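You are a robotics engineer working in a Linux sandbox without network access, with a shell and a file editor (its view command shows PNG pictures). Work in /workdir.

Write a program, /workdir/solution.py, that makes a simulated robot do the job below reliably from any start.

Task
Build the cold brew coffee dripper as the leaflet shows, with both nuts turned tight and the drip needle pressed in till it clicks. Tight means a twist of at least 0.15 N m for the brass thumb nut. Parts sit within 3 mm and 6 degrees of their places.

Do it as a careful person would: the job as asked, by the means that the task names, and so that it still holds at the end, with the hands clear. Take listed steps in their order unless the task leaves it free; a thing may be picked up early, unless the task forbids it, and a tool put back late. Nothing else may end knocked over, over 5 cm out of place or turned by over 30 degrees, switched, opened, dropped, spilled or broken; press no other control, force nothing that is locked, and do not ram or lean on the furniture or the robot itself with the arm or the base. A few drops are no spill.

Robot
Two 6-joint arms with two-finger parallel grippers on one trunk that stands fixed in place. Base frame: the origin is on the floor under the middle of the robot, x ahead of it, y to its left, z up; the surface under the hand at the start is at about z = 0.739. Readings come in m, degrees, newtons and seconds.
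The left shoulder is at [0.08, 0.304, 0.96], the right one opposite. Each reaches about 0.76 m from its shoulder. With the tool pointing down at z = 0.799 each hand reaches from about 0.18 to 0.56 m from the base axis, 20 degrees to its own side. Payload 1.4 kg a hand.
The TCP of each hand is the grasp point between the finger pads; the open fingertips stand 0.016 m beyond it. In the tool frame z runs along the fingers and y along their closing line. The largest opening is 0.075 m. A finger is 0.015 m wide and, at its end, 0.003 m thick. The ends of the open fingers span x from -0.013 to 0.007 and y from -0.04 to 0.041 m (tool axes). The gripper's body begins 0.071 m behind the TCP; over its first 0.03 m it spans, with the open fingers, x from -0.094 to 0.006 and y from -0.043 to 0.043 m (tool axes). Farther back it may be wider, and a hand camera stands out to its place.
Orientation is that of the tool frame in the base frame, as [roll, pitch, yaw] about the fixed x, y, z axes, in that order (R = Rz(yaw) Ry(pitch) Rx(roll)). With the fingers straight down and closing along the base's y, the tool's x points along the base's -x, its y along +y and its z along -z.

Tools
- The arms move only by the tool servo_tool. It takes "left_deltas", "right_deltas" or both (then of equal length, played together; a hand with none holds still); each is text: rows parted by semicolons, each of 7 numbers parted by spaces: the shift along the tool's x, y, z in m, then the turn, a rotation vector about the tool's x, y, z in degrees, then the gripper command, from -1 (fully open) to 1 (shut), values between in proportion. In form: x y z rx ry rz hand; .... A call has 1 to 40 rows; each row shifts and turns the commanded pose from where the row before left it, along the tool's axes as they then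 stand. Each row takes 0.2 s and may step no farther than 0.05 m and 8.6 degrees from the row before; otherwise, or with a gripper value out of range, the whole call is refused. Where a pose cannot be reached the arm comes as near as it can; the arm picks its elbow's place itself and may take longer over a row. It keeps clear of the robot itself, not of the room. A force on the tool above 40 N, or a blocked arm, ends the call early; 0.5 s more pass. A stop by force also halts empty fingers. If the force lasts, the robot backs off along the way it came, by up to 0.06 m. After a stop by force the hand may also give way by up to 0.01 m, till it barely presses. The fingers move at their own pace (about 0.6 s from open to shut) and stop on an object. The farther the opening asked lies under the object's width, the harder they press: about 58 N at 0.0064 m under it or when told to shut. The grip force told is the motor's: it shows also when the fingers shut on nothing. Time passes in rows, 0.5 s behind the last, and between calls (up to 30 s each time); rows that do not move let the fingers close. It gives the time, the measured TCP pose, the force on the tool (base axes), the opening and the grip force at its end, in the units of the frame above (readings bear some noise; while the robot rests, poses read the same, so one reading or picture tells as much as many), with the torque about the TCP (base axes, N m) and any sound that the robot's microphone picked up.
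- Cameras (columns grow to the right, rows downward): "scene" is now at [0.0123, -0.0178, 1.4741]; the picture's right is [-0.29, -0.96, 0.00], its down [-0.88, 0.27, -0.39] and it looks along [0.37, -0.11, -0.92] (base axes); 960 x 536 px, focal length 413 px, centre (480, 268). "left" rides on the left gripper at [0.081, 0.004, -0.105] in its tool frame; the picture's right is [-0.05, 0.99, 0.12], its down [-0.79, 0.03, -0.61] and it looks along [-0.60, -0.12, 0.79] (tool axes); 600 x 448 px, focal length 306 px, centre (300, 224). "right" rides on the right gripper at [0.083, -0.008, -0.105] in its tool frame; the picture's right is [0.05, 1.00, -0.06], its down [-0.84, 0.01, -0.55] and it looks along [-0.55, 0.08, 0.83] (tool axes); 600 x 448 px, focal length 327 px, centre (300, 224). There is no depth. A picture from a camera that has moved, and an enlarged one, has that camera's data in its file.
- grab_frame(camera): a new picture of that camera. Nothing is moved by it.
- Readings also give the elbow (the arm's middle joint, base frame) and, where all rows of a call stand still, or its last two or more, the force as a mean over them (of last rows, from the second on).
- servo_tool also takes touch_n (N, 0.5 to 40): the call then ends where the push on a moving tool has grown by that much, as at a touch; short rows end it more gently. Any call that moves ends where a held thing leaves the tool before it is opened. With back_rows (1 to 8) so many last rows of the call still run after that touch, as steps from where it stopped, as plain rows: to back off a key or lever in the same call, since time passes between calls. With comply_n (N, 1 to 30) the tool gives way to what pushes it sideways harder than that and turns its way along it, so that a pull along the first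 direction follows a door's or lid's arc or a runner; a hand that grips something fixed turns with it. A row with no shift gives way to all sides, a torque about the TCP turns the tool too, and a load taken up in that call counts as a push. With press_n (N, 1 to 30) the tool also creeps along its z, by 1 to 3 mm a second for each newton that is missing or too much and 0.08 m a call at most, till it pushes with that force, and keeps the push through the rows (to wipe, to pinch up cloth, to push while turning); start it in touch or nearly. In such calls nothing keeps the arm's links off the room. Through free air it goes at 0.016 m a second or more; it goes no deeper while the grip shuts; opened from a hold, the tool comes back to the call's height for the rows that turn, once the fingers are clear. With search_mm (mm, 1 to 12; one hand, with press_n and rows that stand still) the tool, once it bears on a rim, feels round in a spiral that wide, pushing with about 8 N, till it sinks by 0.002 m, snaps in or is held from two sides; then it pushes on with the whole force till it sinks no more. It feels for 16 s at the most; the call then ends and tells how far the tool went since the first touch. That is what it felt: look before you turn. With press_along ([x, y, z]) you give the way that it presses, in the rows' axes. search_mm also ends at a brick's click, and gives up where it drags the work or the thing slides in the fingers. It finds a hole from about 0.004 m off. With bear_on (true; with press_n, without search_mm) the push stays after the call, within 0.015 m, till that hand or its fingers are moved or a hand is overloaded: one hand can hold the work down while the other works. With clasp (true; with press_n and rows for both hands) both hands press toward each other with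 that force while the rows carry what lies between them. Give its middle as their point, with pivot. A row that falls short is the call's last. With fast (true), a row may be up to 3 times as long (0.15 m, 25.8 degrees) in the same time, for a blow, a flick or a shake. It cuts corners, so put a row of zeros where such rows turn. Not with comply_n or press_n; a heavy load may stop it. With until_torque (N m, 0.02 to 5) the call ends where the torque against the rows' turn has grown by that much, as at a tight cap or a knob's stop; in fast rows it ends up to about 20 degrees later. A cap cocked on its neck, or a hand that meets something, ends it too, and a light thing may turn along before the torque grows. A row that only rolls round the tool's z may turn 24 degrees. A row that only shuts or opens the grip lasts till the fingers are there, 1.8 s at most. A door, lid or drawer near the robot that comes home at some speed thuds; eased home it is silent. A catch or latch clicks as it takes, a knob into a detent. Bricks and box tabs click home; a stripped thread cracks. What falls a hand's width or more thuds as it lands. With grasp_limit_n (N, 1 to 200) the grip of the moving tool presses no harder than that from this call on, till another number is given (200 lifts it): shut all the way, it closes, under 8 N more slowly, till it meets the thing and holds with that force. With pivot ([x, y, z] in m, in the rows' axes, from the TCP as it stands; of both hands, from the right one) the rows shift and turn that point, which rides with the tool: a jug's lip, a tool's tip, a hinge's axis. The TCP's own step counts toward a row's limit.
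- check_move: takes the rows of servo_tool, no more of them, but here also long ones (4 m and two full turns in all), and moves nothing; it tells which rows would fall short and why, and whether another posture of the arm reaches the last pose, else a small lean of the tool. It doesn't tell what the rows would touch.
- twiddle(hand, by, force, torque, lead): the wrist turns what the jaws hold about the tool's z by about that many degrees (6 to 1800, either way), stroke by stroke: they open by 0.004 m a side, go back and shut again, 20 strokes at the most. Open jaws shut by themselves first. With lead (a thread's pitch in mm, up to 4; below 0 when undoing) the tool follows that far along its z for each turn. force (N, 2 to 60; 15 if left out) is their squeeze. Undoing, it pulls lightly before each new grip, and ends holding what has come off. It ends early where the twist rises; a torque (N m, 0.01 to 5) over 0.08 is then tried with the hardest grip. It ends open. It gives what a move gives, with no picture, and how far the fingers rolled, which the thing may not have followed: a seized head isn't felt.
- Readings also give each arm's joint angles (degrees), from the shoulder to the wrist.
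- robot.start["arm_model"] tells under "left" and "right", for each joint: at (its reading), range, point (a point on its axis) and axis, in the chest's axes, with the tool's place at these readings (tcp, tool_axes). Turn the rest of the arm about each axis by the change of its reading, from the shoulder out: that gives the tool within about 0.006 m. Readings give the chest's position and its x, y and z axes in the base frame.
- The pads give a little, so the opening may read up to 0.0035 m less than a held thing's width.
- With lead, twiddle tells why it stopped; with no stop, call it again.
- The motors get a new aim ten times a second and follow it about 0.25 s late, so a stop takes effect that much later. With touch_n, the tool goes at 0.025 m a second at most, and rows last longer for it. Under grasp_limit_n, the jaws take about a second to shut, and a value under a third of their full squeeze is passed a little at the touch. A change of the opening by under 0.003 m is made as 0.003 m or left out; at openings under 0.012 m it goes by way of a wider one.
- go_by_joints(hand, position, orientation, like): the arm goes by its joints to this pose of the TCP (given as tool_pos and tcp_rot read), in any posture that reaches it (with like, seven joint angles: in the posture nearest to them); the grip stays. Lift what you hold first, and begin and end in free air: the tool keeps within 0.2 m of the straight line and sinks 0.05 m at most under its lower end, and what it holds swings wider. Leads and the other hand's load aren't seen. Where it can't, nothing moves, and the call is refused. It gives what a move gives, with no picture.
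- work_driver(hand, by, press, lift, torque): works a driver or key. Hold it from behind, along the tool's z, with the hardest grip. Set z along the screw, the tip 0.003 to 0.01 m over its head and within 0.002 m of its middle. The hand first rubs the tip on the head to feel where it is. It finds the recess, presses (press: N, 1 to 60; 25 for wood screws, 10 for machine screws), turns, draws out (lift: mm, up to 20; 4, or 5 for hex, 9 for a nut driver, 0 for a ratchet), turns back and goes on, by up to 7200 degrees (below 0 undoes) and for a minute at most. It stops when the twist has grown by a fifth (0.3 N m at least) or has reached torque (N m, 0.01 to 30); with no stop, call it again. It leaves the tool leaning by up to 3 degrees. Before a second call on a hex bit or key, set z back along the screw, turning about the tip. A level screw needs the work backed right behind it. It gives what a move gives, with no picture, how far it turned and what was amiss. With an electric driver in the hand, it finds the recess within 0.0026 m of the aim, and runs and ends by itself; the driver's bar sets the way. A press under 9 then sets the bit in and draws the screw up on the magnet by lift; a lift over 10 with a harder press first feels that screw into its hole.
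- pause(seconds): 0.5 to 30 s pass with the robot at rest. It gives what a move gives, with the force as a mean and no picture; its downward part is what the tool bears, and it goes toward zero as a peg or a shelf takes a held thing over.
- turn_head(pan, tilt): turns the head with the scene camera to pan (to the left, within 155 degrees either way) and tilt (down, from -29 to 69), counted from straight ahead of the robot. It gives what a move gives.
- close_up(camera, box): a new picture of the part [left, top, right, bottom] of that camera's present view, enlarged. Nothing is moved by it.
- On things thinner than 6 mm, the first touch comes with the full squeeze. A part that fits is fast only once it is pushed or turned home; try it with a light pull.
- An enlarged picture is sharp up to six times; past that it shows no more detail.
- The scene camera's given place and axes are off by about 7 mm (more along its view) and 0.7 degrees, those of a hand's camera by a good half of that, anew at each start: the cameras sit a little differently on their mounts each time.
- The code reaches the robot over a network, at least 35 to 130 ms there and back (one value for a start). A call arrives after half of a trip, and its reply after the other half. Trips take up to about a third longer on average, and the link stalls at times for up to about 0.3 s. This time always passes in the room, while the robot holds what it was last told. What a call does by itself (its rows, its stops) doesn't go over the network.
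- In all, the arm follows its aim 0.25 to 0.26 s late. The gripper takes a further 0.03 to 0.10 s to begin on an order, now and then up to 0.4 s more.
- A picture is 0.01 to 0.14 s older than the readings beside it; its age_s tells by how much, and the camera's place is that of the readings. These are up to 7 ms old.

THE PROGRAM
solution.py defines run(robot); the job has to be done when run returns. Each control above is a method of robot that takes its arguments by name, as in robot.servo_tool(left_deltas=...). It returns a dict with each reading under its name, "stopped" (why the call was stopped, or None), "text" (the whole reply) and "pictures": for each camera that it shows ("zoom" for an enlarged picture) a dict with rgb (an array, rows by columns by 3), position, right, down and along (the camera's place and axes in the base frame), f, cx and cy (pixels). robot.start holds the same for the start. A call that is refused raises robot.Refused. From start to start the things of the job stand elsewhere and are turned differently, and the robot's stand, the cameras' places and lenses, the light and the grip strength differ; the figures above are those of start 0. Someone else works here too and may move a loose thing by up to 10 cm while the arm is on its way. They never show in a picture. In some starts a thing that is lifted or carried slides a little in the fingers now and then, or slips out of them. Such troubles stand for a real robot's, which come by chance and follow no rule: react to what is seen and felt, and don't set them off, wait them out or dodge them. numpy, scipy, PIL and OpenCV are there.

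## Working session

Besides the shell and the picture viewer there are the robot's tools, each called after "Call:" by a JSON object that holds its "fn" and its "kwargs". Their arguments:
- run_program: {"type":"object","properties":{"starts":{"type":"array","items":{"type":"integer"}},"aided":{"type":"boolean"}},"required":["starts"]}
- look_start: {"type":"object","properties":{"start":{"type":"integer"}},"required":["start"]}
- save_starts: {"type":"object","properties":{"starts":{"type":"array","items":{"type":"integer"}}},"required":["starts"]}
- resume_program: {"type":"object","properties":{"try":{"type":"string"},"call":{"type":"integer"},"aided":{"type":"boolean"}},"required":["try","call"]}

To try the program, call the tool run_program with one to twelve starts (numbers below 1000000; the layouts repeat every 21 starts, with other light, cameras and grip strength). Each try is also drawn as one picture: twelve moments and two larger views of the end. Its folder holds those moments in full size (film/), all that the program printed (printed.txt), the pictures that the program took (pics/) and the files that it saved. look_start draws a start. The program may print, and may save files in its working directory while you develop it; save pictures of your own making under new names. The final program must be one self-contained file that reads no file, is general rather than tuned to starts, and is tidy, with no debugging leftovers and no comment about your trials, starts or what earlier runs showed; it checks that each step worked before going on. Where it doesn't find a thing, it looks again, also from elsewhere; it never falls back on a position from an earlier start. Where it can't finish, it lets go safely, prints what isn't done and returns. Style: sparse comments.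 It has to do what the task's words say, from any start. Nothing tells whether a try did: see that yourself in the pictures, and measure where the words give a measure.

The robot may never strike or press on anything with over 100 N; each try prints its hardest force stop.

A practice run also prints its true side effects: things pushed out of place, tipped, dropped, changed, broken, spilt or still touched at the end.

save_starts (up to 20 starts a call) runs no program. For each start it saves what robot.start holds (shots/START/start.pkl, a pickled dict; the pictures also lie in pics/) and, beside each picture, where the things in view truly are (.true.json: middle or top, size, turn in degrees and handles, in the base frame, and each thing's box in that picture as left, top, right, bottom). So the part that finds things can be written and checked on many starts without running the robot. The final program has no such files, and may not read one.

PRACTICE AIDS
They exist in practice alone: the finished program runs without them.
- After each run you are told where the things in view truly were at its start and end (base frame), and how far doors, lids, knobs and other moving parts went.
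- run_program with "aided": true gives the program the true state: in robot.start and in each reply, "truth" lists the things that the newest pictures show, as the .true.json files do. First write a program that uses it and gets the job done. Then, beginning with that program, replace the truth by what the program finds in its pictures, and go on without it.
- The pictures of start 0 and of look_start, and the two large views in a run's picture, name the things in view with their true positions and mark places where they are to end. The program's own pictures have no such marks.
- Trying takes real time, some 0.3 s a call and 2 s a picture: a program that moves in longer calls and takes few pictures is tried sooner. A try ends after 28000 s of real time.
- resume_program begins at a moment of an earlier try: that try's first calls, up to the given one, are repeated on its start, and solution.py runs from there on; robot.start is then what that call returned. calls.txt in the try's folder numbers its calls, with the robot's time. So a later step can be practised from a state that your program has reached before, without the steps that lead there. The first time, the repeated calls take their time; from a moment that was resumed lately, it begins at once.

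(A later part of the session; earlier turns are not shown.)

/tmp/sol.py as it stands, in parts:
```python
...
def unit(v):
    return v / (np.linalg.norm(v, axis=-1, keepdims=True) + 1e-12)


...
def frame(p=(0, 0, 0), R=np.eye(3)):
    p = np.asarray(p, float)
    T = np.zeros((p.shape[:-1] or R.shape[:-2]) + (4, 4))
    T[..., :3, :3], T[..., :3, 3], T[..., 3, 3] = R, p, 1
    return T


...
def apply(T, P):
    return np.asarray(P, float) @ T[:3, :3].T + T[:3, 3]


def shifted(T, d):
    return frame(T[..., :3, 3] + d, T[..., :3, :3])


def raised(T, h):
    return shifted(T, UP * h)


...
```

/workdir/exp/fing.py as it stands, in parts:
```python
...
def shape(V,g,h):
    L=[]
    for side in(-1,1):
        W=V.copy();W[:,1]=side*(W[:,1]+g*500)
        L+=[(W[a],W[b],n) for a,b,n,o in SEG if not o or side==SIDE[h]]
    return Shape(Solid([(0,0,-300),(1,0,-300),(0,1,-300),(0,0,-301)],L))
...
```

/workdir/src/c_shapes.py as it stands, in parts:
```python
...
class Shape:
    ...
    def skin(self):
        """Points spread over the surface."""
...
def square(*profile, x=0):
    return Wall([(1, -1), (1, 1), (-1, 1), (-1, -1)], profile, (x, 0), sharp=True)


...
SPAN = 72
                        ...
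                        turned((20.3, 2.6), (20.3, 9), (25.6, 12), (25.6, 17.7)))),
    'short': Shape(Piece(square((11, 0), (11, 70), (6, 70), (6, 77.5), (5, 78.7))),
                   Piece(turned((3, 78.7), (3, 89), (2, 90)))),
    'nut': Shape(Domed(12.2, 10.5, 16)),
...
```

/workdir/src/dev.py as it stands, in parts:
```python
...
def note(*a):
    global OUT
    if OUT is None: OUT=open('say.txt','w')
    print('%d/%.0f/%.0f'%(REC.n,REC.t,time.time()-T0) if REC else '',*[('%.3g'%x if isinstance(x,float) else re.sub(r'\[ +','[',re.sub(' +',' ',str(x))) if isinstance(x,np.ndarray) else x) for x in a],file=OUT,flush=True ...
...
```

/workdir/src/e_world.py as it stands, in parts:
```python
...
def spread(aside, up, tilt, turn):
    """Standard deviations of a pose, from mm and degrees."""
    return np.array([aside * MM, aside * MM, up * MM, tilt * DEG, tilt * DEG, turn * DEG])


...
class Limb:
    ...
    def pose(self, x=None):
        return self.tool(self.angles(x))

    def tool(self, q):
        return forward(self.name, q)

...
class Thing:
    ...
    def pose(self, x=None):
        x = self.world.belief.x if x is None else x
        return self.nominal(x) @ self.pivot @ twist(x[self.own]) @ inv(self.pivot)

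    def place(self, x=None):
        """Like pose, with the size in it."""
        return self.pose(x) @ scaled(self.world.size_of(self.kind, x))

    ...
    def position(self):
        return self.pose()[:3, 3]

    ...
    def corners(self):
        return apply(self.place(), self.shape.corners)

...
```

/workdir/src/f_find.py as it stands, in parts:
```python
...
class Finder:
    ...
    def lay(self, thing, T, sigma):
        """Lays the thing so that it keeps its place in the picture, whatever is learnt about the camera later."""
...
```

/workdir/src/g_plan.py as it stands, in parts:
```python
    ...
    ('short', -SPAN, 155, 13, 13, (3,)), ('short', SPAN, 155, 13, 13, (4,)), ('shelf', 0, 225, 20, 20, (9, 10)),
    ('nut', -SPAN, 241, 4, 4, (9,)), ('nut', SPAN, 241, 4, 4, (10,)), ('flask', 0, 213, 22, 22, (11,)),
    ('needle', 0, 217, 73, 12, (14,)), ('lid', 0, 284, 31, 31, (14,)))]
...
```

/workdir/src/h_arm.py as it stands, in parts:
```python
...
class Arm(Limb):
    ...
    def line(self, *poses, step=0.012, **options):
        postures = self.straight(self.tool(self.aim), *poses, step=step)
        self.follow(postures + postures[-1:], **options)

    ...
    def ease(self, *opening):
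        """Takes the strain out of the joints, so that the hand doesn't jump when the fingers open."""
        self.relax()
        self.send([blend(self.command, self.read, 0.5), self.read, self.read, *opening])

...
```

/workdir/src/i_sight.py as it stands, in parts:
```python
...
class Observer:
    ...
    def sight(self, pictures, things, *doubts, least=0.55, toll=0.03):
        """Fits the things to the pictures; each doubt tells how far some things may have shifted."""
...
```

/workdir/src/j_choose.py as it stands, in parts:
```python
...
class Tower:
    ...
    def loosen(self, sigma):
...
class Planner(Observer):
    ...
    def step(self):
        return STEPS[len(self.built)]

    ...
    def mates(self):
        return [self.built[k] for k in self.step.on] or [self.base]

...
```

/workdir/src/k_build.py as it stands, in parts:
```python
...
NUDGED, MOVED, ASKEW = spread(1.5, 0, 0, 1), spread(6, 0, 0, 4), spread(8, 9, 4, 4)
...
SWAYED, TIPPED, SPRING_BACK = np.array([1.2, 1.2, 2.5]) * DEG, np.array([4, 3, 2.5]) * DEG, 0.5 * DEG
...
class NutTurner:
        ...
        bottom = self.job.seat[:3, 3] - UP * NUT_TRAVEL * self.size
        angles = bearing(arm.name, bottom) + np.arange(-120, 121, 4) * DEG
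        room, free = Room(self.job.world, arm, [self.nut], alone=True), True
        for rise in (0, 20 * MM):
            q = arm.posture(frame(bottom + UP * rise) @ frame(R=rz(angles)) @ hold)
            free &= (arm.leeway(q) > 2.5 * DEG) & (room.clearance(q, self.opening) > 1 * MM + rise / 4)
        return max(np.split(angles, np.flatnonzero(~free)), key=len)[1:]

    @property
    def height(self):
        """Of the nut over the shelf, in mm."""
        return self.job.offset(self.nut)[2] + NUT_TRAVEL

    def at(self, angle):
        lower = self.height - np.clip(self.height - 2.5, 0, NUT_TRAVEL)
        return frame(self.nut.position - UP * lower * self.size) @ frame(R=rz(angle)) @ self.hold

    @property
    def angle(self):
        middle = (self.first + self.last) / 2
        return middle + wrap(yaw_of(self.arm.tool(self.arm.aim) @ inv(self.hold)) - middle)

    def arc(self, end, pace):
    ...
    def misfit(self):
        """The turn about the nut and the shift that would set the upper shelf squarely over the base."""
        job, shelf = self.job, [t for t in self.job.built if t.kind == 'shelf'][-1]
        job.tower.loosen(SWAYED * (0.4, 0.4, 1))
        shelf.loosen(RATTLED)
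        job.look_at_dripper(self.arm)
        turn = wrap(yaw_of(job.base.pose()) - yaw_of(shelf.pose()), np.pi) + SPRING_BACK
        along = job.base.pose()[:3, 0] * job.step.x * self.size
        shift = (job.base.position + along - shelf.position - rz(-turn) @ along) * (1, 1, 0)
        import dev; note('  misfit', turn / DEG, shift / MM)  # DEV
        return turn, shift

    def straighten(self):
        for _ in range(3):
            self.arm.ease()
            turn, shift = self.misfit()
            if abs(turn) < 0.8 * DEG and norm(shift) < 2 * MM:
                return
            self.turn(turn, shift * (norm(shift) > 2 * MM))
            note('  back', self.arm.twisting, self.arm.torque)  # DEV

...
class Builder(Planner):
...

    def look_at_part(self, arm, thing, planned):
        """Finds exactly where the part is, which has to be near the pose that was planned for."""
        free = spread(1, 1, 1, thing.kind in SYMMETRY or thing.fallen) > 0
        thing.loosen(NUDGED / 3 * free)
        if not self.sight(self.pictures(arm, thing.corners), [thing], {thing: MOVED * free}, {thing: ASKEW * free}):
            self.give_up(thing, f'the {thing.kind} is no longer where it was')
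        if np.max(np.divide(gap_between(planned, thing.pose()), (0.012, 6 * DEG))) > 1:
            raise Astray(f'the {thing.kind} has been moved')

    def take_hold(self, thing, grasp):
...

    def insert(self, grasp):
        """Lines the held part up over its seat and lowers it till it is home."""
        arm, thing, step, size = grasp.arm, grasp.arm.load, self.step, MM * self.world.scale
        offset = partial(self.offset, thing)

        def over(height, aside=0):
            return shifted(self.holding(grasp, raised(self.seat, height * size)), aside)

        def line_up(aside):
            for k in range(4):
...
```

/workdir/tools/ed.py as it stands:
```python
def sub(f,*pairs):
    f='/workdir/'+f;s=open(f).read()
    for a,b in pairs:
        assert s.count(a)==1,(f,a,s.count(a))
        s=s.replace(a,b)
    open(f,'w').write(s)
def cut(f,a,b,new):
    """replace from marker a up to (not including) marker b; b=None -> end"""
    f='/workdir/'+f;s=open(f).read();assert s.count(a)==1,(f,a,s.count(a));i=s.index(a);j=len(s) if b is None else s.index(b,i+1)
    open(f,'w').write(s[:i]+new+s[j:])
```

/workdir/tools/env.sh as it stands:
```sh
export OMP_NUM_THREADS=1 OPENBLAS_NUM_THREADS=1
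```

```bash
cd /workdir && . tools/env.sh && python - <<'E'
import sys; sys.path.insert(0,'tools')
from ed import sub
sub('src/c_shapes.py',("""(6, 70), (6, 77.5), (5, 78.7))),
""","""(6, 70), (6, 77.5), (5, 78.7)), square((6.4, 0), (6.4, 14))),
"""))
sub('src/k_build.py',('''    def look_at_part(self, arm, thing, planned):
''','''    def tell_ends_apart(self, pictures, thing):
        """From afar, a fallen part looks much the same end for end."""
        def support(pose):
            thing.lay(pose, ASKEW / 2)
            return self.world.fit(pictures, [thing]).support()[0]

        T, centre = thing.pose(), apply(thing.place(), UP * thing.shape.skin[:, 2].mean())
        twins = [frame(centre, rot(np.pi * unit(axis))) @ shifted(T, -centre) for axis in (UP, UP - T[2, 2] * T[:3, 2])]
        thing.lay(max([T] + twins, key=support), ASKEW / 2)

    def look_at_part(self, arm, thing, planned):
'''),
('''        thing.loosen(NUDGED / 3 * free)
        if not self.sight(self.pictures(arm, thing.corners), [thing], {thing: MOVED * free}, {thing: ASKEW * free}):
''','''        thing.loosen(NUDGED / 3 * free)
        pictures = self.pictures(arm, thing.corners)
        if thing.fallen:
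            self.tell_ends_apart(pictures, thing)
        if not self.sight(pictures, [thing], {thing: MOVED * free}, {thing: ASKEW * free}):
'''),
('''    def insert(self, grasp):
''','''    def has_caught(self, arm):
        """Whether the held nut has caught its thread, in which case a short pull lifts the post too."""
        nut, post, start = arm.load, self.mates[0], arm.tool(arm.aim)
        arm.line(raised(start, 7 * MM), step=0.003)
        pictures = self.pictures(arm, np.vstack([nut.corners, post.corners]))
        lifted = {post: spread(1, 6, 1, 1), self.tower.top_shelf: spread(1, 3, 2.5, 1), self.tower: SWAYED}
        seen = self.sight(pictures, [post, self.tower.top_shelf, self.base], {self.tower: SWAYED}, lifted)
        caught = not seen or nut.position[2] < post.corners[:, 2].max() + 2 * MM
        note('  pressed: caught?', caught, seen, nut.position[2] - post.corners[:, 2].max())  # DEV
        if caught:
            arm.line(start, step=0.003)
            self.tower.straighten()
        return caught

    def insert(self, grasp):
'''),
('''                arm.ease()
                arm.line(above, step=0.008)
''','''                arm.ease()
                if step.kind == 'nut' and self.has_caught(arm):
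                    return
                arm.line(above, step=0.008)
'''),
("""        job, shelf = self.job, [t for t in self.job.built if t.kind == 'shelf'][-1]
""","""        job, shelf = self.job, self.job.tower.top_shelf
"""))
sub('src/j_choose.py',('''    @property
    def leans(self):
''','''    @property
    def top_shelf(self):
        return next(t for t in self.parts if t.kind == 'shelf')

    @property
    def leans(self):
'''))
sub('src/g_plan.py',("('nut', -SPAN, 241, 4, 4, (9,)), ('nut', SPAN, 241, 4, 4, (10,))","('nut', -SPAN, 241, 5, 5, (9,)), ('nut', SPAN, 241, 5, 5, (10,))"))
E
awk -F/ '$1>=459 && $1<=480' runs/040_start323/say.txt | cut -c1-150;  awk -F/ '$1>=289 && $1<=420' runs/041_start423/say.txt | grep -v review | cut -c1-200
```

```text
459/720/1392     sight#128 short,shelf,short,dish,shelf,base 0.81 0.76/213 0.81/621 z2 5 d [-0.05 -0.67 -0.07]
459/720/1392     sight#129 nut 0.72 0.70 0.79/72 0.00/0 z2 0 d [-0.23 0.05 -0.02]
459/720/1392   lined up [-0.23 1.3 6.27] 0.671
462/723/1397     sight#130 short,shelf,short,dish,shelf,base 0.80 0.74/210 0.81/617 z2 3 d [0.27 -0.05 0.64]
462/723/1398     sight#131 nut 0.68 0.67 0.77/62 0.00/0 z2 0 d [-0.03 0.04 0.02]
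462/723/1398   lined up [0.65 -0.59 6.01] 0.375
463/726/1405   down -1.5 [6.08 -0.02 3.52] [2.2 0.9 5. ]
467/728/1417     sight#132 short,shelf,short,dish,shelf,base 0.79 0.72/210 0.80/649 z2 3 d [0.04 0.25 -0.21]
467/728/1417     sight#133 nut 0.71 0.70 0.78/77 0.00/0 z2 0 d [0.05 -0.06 0.03]
471/732/1424     sight#134 short,shelf,short,dish,shelf,base 0.80 0.74/210 0.81/604 z2 3 d [0.08 -0.45 0.41]
471/732/1424     sight#135 nut 0.69 0.68 0.76/77 0.00/0 z2 0 d [-0.06 0.01 -0. ]
471/732/1424   lined up [-1.25 0.42 4.38] 1.02
474/734/1430     sight#136 short,shelf,short,dish,shelf,base 0.80 0.76/208 0.81/611 z2 4 d [-0.23 -0.16 -0.76]
474/734/1430     sight#137 nut 0.70 0.68 0.79/68 0.00/0 z2 0 d [-0.02 0.03 0.01]
474/734/1430   lined up [-0.59 0.08 6.94] 0.415
475/737/1437   down -1.5 [0.09 -0.36 -0.06] [-0.4 1.4 3. ]
479/740/1445     sight#138 short,shelf,short,dish,shelf,base 0.78 0.72/164 0.78/651 z2 6 d [0.39 0.68 0.03]
479/740/1445     sight#139 nut 0.69 0.75 0.80/59 0.92/41 z2 2 d [-0.96 -0.53 0.15]
479/740/1445   seated True [-0.84 -0.56 0.14] 1.7
479/740/1446 screw left lean 24 sweep 140
289/388/489 find amber 1.00 (0.68 1.00 0.92) [422. 406.] lying 0.93 (0.68 1.00 0.92) [422. 406.] lying 0.76 (0.45 1.00 0.79) [375. 436.] lying 0.70 (0.36 1.00 0.72) [392. 438.]
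289/388/497 plan amber 23.6 left [17. 37. 105. 39. 0. -42.] lean 0 15 [0.98 0.19 0. 0.23 0.06 0.76]
292/405/509     sight#74 amber 0.81 0.56/734 0.63/495 z2 3 d [0.43 0.91 -0.27]
294/409/512    settle [0.51 -1.04 -0.33] 0.121 [0. 0. 0. 0. 0. 0.]
295/410/514  gap 49.3 50.2 [-0.82 -0.78 0.72]
298/420/530     sight#75 amber 0.70 0.67 0.51/720 z2 3 d [0.66 -0.31 0.23]
301/425/537 plan amber 6.96 right [49. 54. 77. 48. 18. -37.] lean 18 80 home
305/440/549     sight#76 amber 0.83 0.58/738 0.62/738 z2 3 d [0.29 1.01 1.28]
307/444/552    settle [0.41 0.38 -0.38] 0.393 [0. 0. 0. 0. 0. 0.]
308/445/553  gap 49.3 50.3 [0.01 0.29 1.24]
310/450/560 STOP stopped in row 7 (right hand): the held thing left the tool; the commanded pose is now the measured one
312/452/561 SETBACK Stopped('stopped in row 7 (right hand): the held thing left the tool; the commanded pose is now the measured one')
323/460/576 find amber 0.75 (0.48 1.00 0.60) [156. 218.] lying 0.68 (0.49 1.00 0.60) [156. 218.] lying 0.67 (0.34 1.00 0.68) [204. 226.] 0.62 (0.34 1.00 0.63) [200. 251.] lying
325/468/581     sight#77 shelf,base,long,long,shelf,short,short,funnel 0.81 0.80/1893 z2 9 d [-0.22 0.59 -0.34]
325/468/584 find amber 0.77 (0.78 0.67 0.20) [701. 343.] lying 0.74 (0.51 1.00 0.52) [730. 184.] lying 0.72 (0.66 0.65 0.19) [701. 343.] lying 0.71 (0.67 0.63 0.16) [693. 281.] lying
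327/474/589     sight#78 long,shelf,lid,nut,nut 0.84 0.85/718 z2 3 d [0.26 -0.04 0.31]
327/474/592 find amber 0.69 (0.46 1.00 0.52) [714. 202.] lying 0.68 (0.46 1.00 0.51) [726. 192.] lying 0.67 (0.41 0.97 0.59) [740. 209.] lying 0.67 (0.45 1.00 0.51) [728. 189.] lying
329/480/596 find amber 0.52 (0.65 0.04 0.38) [864. 394.] lying 0.44 (0.83 0.03 0.13) [847. 380.] lying 0.40 (0.68 0.04 0.28) [864. 394.] lying 0.22 (0.31 0.21 0.19) [850. 375.] lying
331/484/600     sight#79 base,long,shelf,cup,lid,nut,nut 0.85 0.85/1531 z2 8 d [0.83 -0.49 0.41]
331/484/603 find amber 0.84 (0.53 0.66 0.75) [746. 214.] lying 0.83 (0.52 0.60 0.71) [730. 208.] lying 0.80 (0.59 0.25 0.75) [672. 186.] 0.80 (0.56 0.71 0.72) [746. 214.] lying
334/495/611     sight#80 base,shelf,shelf,long,long,lid,short,short 0.86 0.87/1518 z2 10 d [0.74 0.39 0.71]
334/495/613 find amber 0.78 (0.63 0.41 0.45) [715. 240.] lying 0.75 (0.67 0.45 0.41) [715. 240.] lying 0.75 (0.70 0.29 0.42) [708. 251.] lying 0.73 (0.65 0.61 0.24) [748. 209.] lying
336/500/617     sight#81 lid 0.83 0.89/113 z2 0 d [-0.23 0.07 -0.28]
336/500/618 find amber 0.79 (0.53 0.39 0.67) [715. 224.] lying 0.78 (0.53 0.36 0.74) [726. 238.] lying 0.78 (0.58 0.23 0.78) [744. 278.] 0.76 (0.57 0.37 0.76) [726. 238.] lying
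338/505/623 find amber
340/508/626     sight#82 base,shelf,shelf,long,long,short,cup,short 0.84 0.84/2002 z2 10 d [-0.65 -0.09 0.38]
340/508/628 find amber 0.88 (0.78 0.41 0.35) [751. 184.] lying 0.84 (0.78 0.15 0.65) [708. 243.] lying 0.80 (0.78 0.41 0.33) [747. 183.] lying 0.80 (0.78 0.28 0.37) [745. 193.] lying
341/514/637 find amber 0.75 (0.48 1.00 0.60) [156. 218.] lying 0.68 (0.49 1.00 0.60) [156. 218.] lying 0.67 (0.34 1.00 0.68) [200. 222.] 0.62 (0.34 1.00 0.63) [200. 251.] lying
341/514/637 SETBACK Astray("the amber isn't to be seen")
351/522/651 find amber 0.68 (0.35 1.00 0.68) [200. 226.] 0.62 (0.34 1.00 0.62) [200. 251.] lying 0.56 (0.29 1.00 0.60) [200. 262.] lying 0.56 (0.33 1.00 0.47) [708. 218.]
353/530/657     sight#83 shelf,base,long,long,shelf,short,short,needle 0.80 0.77 0.74 0.80/1867 z2 50 d [-0.43 -0.36 -0.55]
353/530/660 find amber 0.72 (0.50 1.00 0.51) [745. 180.] lying 0.72 (0.48 1.00 0.48) [720. 178.] 0.71 (0.50 1.00 0.49) [723. 192.] lying 0.70 (0.46 1.00 0.53) [735. 180.] lying
355/536/665     sight#84 base,shelf,long,long,shelf,short,short,funnel 0.85 0.83/1803 z2 7 d [0.11 -0.19 0.06]
355/536/667 find amber 0.69 (0.50 0.99 0.39) [716. 206.] 0.63 (0.49 0.17 0.91) [215. 221.] lying 0.61 (0.34 0.33 0.76) [200. 238.] 0.60 (0.43 0.21 0.91) [221. 232.] lying
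357/544/674 find amber
359/548/677     sight#85 shelf,base,long,shelf,long,funnel,short,cup 0.85 0.84/1667 z2 2 d [0.42 -0.09 -0.13]
359/548/680 find amber 0.74 (0.53 0.35 0.56) [672. 186.] 0.74 (0.49 0.35 0.89) [215. 231.] lying 0.72 (0.41 0.45 0.72) [189. 263.] lying 0.70 (0.41 0.53 0.66) [197. 267.] lying
362/559/687     sight#86 base,shelf,shelf,long,long,lid,short,cup 0.88 0.89/435 z2 1 d [0.6 -0.08 0.41]
362/559/690 find amber 0.72 (0.50 1.00 0.51) [719. 249.] lying 0.71 (0.50 1.00 0.50) [726. 255.] lying 0.71 (0.51 1.00 0.40) [716. 218.] 0.67 (0.54 1.00 0.48) [726. 255.] lying
364/564/694     sight#87 base,shelf,shelf,long,long,short,cup,short 0.82 0.82/1364 z2 5 d [0.51 -1.15 -0.57]
364/564/697 find amber 0.76 (0.45 0.55 0.87) [213. 228.] lying 0.75 (0.50 0.57 0.88) [209. 228.] lying 0.74 (0.43 0.61 0.89) [209. 228.] lying 0.74 (0.39 0.70 0.71) [192. 242.]
366/570/702     sight#88 shelf,base,long,long,funnel,short,cup,short 0.84 0.83/1408 z2 4 d [-0.28 0.21 0.78]
366/570/705 find amber 0.71 (0.44 0.51 0.62) [707. 221.] lying 0.70 (0.43 0.61 0.61) [714. 223.] lying 0.68 (0.49 0.58 0.60) [707. 221.] lying 0.67 (0.42 1.00 0.50) [712. 230.]
368/578/710     sight#89 base,shelf,shelf,long,long,short,cup,funnel 0.84 0.83/2012 z2 4 d [-0.1 0.03 -0.04]
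368/578/713 find amber 0.77 (0.78 0.15 0.50) [749. 247.] lying 0.76 (0.82 0.20 0.30) [742. 241.] lying 0.74 (0.82 0.13 0.55) [749. 247.] lying 0.73 (0.74 0.29 0.27) [748. 174.] lying
369/584/723 find amber 0.75 (0.49 1.00 0.60) [160. 230.] lying 0.69 (0.50 1.00 0.60) [160. 230.] lying 0.68 (0.34 1.00 0.68) [204. 222.] 0.63 (0.34 1.00 0.63) [200. 251.] lying
370/584/727     sight#90 shelf,long,long,funnel,cup,base 0.81 0.80/1421 z2 3 d [-0.04 -0. -0.03]
370/584/727    truth s 0.935 [0.414, 0.225, 0.752] -99 funnel [-1. -0.] [ 93.  116.6] t0; beaker [-1. -0.] [ 16.  101.6] t0; cup [-1. -0.] [11.8 43.9] t0; shelf [0. 0.] [145.5 155.1] t0 y0; post [-72.
370/584/727   sway [-0.1 0.19 0.8 0.11 0.13 0.04]
370/584/727 SETBACK Astray("the amber isn't to be seen")
380/593/738 find amber 0.67 (0.33 1.00 0.68) [204. 222.] 0.63 (0.34 1.00 0.64) [200. 251.] lying 0.62 (0.32 1.00 0.66) [201. 246.] lying 0.57 (0.33 1.00 0.49) [712. 198.]
382/602/744     sight#91 shelf,base,long,long,shelf,short,short,funnel 0.83 0.81/1382 z2 2 d [-0.43 -0.1 -0.22]
382/602/748 find amber 0.73 (0.52 1.00 0.49) [732. 195.] lying 0.72 (0.50 0.95 0.51) [745. 188.] lying 0.72 (0.49 1.00 0.52) [726. 183.] lying 0.68 (0.45 0.91 0.47) [720. 190.]
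384/608/752     sight#92 shelf,long,long,shelf,short,short,funnel,filter 0.82 0.81/1787 z2 8 d [0.07 -0.17 -0.25]
384/608/756 find amber 0.73 (0.51 1.00 0.50) [717. 200.] lying 0.73 (0.50 1.00 0.51) [732. 181.] lying 0.72 (0.52 1.00 0.48) [726. 187.] lying 0.71 (0.52 1.00 0.44) [754. 149.] lying
386/616/762 find amber
388/621/767     sight#93 shelf,base,long,long,shelf,short,short,funnel 0.83 0.82/1984 z2 5 d [0.09 0.13 0.04]
388/621/770 find amber 0.76 (0.53 1.00 0.51) [730. 192.] lying 0.73 (0.46 0.96 0.60) [738. 212.] lying 0.72 (0.51 1.00 0.48) [724. 193.] lying 0.71 (0.52 0.97 0.60) [738. 212.] lying
391/632/779     sight#94 base,shelf,shelf,long,long,lid,short,cup 0.84 0.84/2005 z2 5 d [0.37 -0.86 0.32]
391/632/782 find amber 0.83 (0.61 0.48 0.54) [723. 256.] lying 0.80 (0.68 0.23 0.61) [721. 221.] lying 0.75 (0.53 0.66 0.51) [709. 189.] lying 0.75 (0.51 0.57 0.49) [720. 234.]
393/639/787     sight#95 base,shelf,shelf,long,long,short,short,cup 0.85 0.85/1303 z2 4 d [0.51 0.5 0.21]
393/639/790 find amber 0.98 (0.82 0.24 0.90) [155. 222.] lying 0.98 (0.83 0.26 0.89) [162. 200.] lying 0.95 (0.89 0.25 0.90) [162. 200.] lying 0.91 (0.64 0.40 0.87) [221. 235.] lying
398/652/800 SETBACK Stopped('the arm fell short')
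409/660/812 plan amber 12 left [-27. 28. 131. 43. 5. 30.] lean 22.9 61 home
412/666/818     sight#96 amber 0.61 0.57 0.54 0.42/738 0.46/673 z2 12 d [-1.48 0.43 0.63]
414/671/821    settle [-0.67 0.63 -0.64] 0.0936 [0. 0. 0. 0. 0. 0.]
415/672/824  gap 49.6 50.2 [0.54 0.57 1.78]
419/679/837     sight#97 shelf,long,long,funnel,cup,base 0.81 0.77/680 0.79/879 z2 5 d [0.06 -0.35 -0.58]
419/679/837     sight#98 amber 0.83 0.60/727 0.74/40 z2 4 d [-1.06 0.02 1.1 ]
```

```bash
cd /workdir && ls src tools exp && wc -l src/*.py && cat tools/env.sh tools/s.sh && cat exp/main.py exp/drop.py
```

```text
exp:
__pycache__
blk.py
c_shapes_old.py
cal0.pkl
cal0.py
cal1.py
cal2.py
cal3.py
cal4.py
cal5.py
cal6.py
calrun.py
cmp.py
col.py
collect.py
det.py
det2.py
detall.py
drift.py
drop.py
fallback_035.py
feas.py
fing.py
ghost.py
jl.py
leaf.py
leaf2.py
lib0.py
main.py
mkw.py
mock.py
nutfit.py
ov0.py
prof.py
prof2.py
rd.py
reach.py
rect.py
replay.py
res.py
selfa.py
selfb.py
selfc.py
selfd.py
selfe.py
selff.py
show.py
slips.py
stiff.py
stiff2.py
sv.py
sv2.py
svr.py
t.py
t2.py
top.py
tser.py
txt.py
why.py

src:
__pycache__
a_geom.py
b_kin.py
c_body.py
c_shapes.py
d_fit.py
dev.py
e_world.py
f_find.py
g_plan.py
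h_arm.py
i_sight.py
j_choose.py
k_build.py

tools:
build.py
col_105.pkl
col_106.pkl
col_107.pkl
col_108.pkl
col_109.pkl
col_110.pkl
col_111.pkl
col_112.pkl
col_113.pkl
col_114.pkl
col_115.pkl
col_116.pkl
col_117.pkl
col_118.pkl
col_119.pkl
col_120.pkl
col_121.pkl
col_122.pkl
col_123.pkl
col_124.pkl
col_125.pkl
ed.py
env.sh
k0.py
lay.py
layouts.pkl
mont.py
old
ov.py
pp.py
s.sh
world_0.pkl
world_1.pkl
world_10.pkl
world_11.pkl
world_12.pkl
world_13.pkl
world_14.pkl
world_15.pkl
world_16.pkl
world_17.pkl
world_18.pkl
world_19.pkl
world_2.pkl
world_20.pkl
world_3.pkl
world_4.pkl
world_5.pkl
world_6.pkl
world_7.pkl
world_8.pkl
world_9.pkl
   107 src/a_geom.py
    67 src/b_kin.py
    76 src/c_body.py
   284 src/c_shapes.py
   220 src/d_fit.py
    82 src/dev.py
   350 src/e_world.py
   346 src/f_find.py
   210 src/g_plan.py
   156 src/h_arm.py
   157 src/i_sight.py
   257 src/j_choose.py
   490 src/k_build.py
  2802 total
export OMP_NUM_THREADS=1 OPENBLAS_NUM_THREADS=1
#!/bin/bash
# short log of runs
for d in "$@"; do echo "## $d"; grep -E 'SETBACK|STOP|SOUND|final|Trace|Error|seated False|screw|misfit|leaving|pressed|plan .*(inf|\[0\.)' $d/say.txt | grep -v 'torque grew' | cut -c1-125; grep checkpoint $d/say.txt | sed -n '1p;4p;$p' | cut -c1-60; grep truth $d/say.txt | tail -1 | sed -E 's/ t0//g; s/\. +/ /g; s/ +/ /g' ; done
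import sys; sys.path.insert(0,'/workdir/src')
import k_build, dev, traceback
dev.LIMIT=5400
def run(robot):
    try: k_build.run(robot)
    except dev.Done: pass
    except Exception: dev.note(traceback.format_exc());print(traceback.format_exc()[-600:])
import sys; sys.path.insert(0,'/workdir/src')
import k_build, dev, traceback
from k_build import *
dev.LIMIT=3300
KINDS_P={'cup':.15,'beaker':.4,'funnel':.3,'long':.3,'shelf':.3,'amber':.4,'filter':.5,'dish':.3,'short':.3,'nut':.25,'flask':.4,'needle':.6,'lid':.4}
def install(robot,chance=KINDS_P,nuts=False):
    rng=np.random.default_rng(int(abs(robot.start['left_tool_pos'][0])*1e4)+int(robot.start['pictures']['scene']['f']*100))
    travel,pick=Arm.travel,Builder.pick;state={'due':None,'done':set()}
    def new_pick(job,thing,grasp):
        pick(job,thing,grasp);k=len(job.built)
        if k not in state['done']:
            state['done'].add(k)
            if rng.random()<chance.get(thing.kind,0): state['due']=grasp.arm
    def new_travel(arm,path):
        if state['due'] is not arm or not arm.load: return travel(arm,path)
        state['due']=None;call=arm.call;key=arm.name+'_deltas'
        def hook(tool,**kw):
            rows=[r.split() for r in kw[key].split(';')];far=np.cumsum([norm(np.array(r[:3],float)) for r in rows])
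            k=min(int(np.searchsorted(far,rng.uniform(.07,.13))),len(rows)-2)
            for r in rows[k:]: r[6]='%.3f'%max(-1,1-2*(arm.gap+.012)/OPEN)
            arm.call=call
            call(tool,**{key:'; '.join(' '.join(r) for r in rows[:k+2])})
            call(tool,**{key:'0 0 0 0 0 0 1'})
            note('SETBACK forced drop',arm.load.kind,arm.pose()[:3,3],arm.gap)
            for a in arm.load.world.arms.values(): a.stay()
            raise Stopped('dropped')
        arm.call=hook
        try: travel(arm,path)
        finally: arm.call=call
    Arm.travel,Builder.pick=new_travel,new_pick
    if not nuts: NutTurner.run=lambda s:None
def run(robot):
    install(robot)
    try: k_build.run(robot)
    except dev.Done: pass
    except Exception: dev.note(traceback.format_exc());print(traceback.format_exc()[-600:])
```

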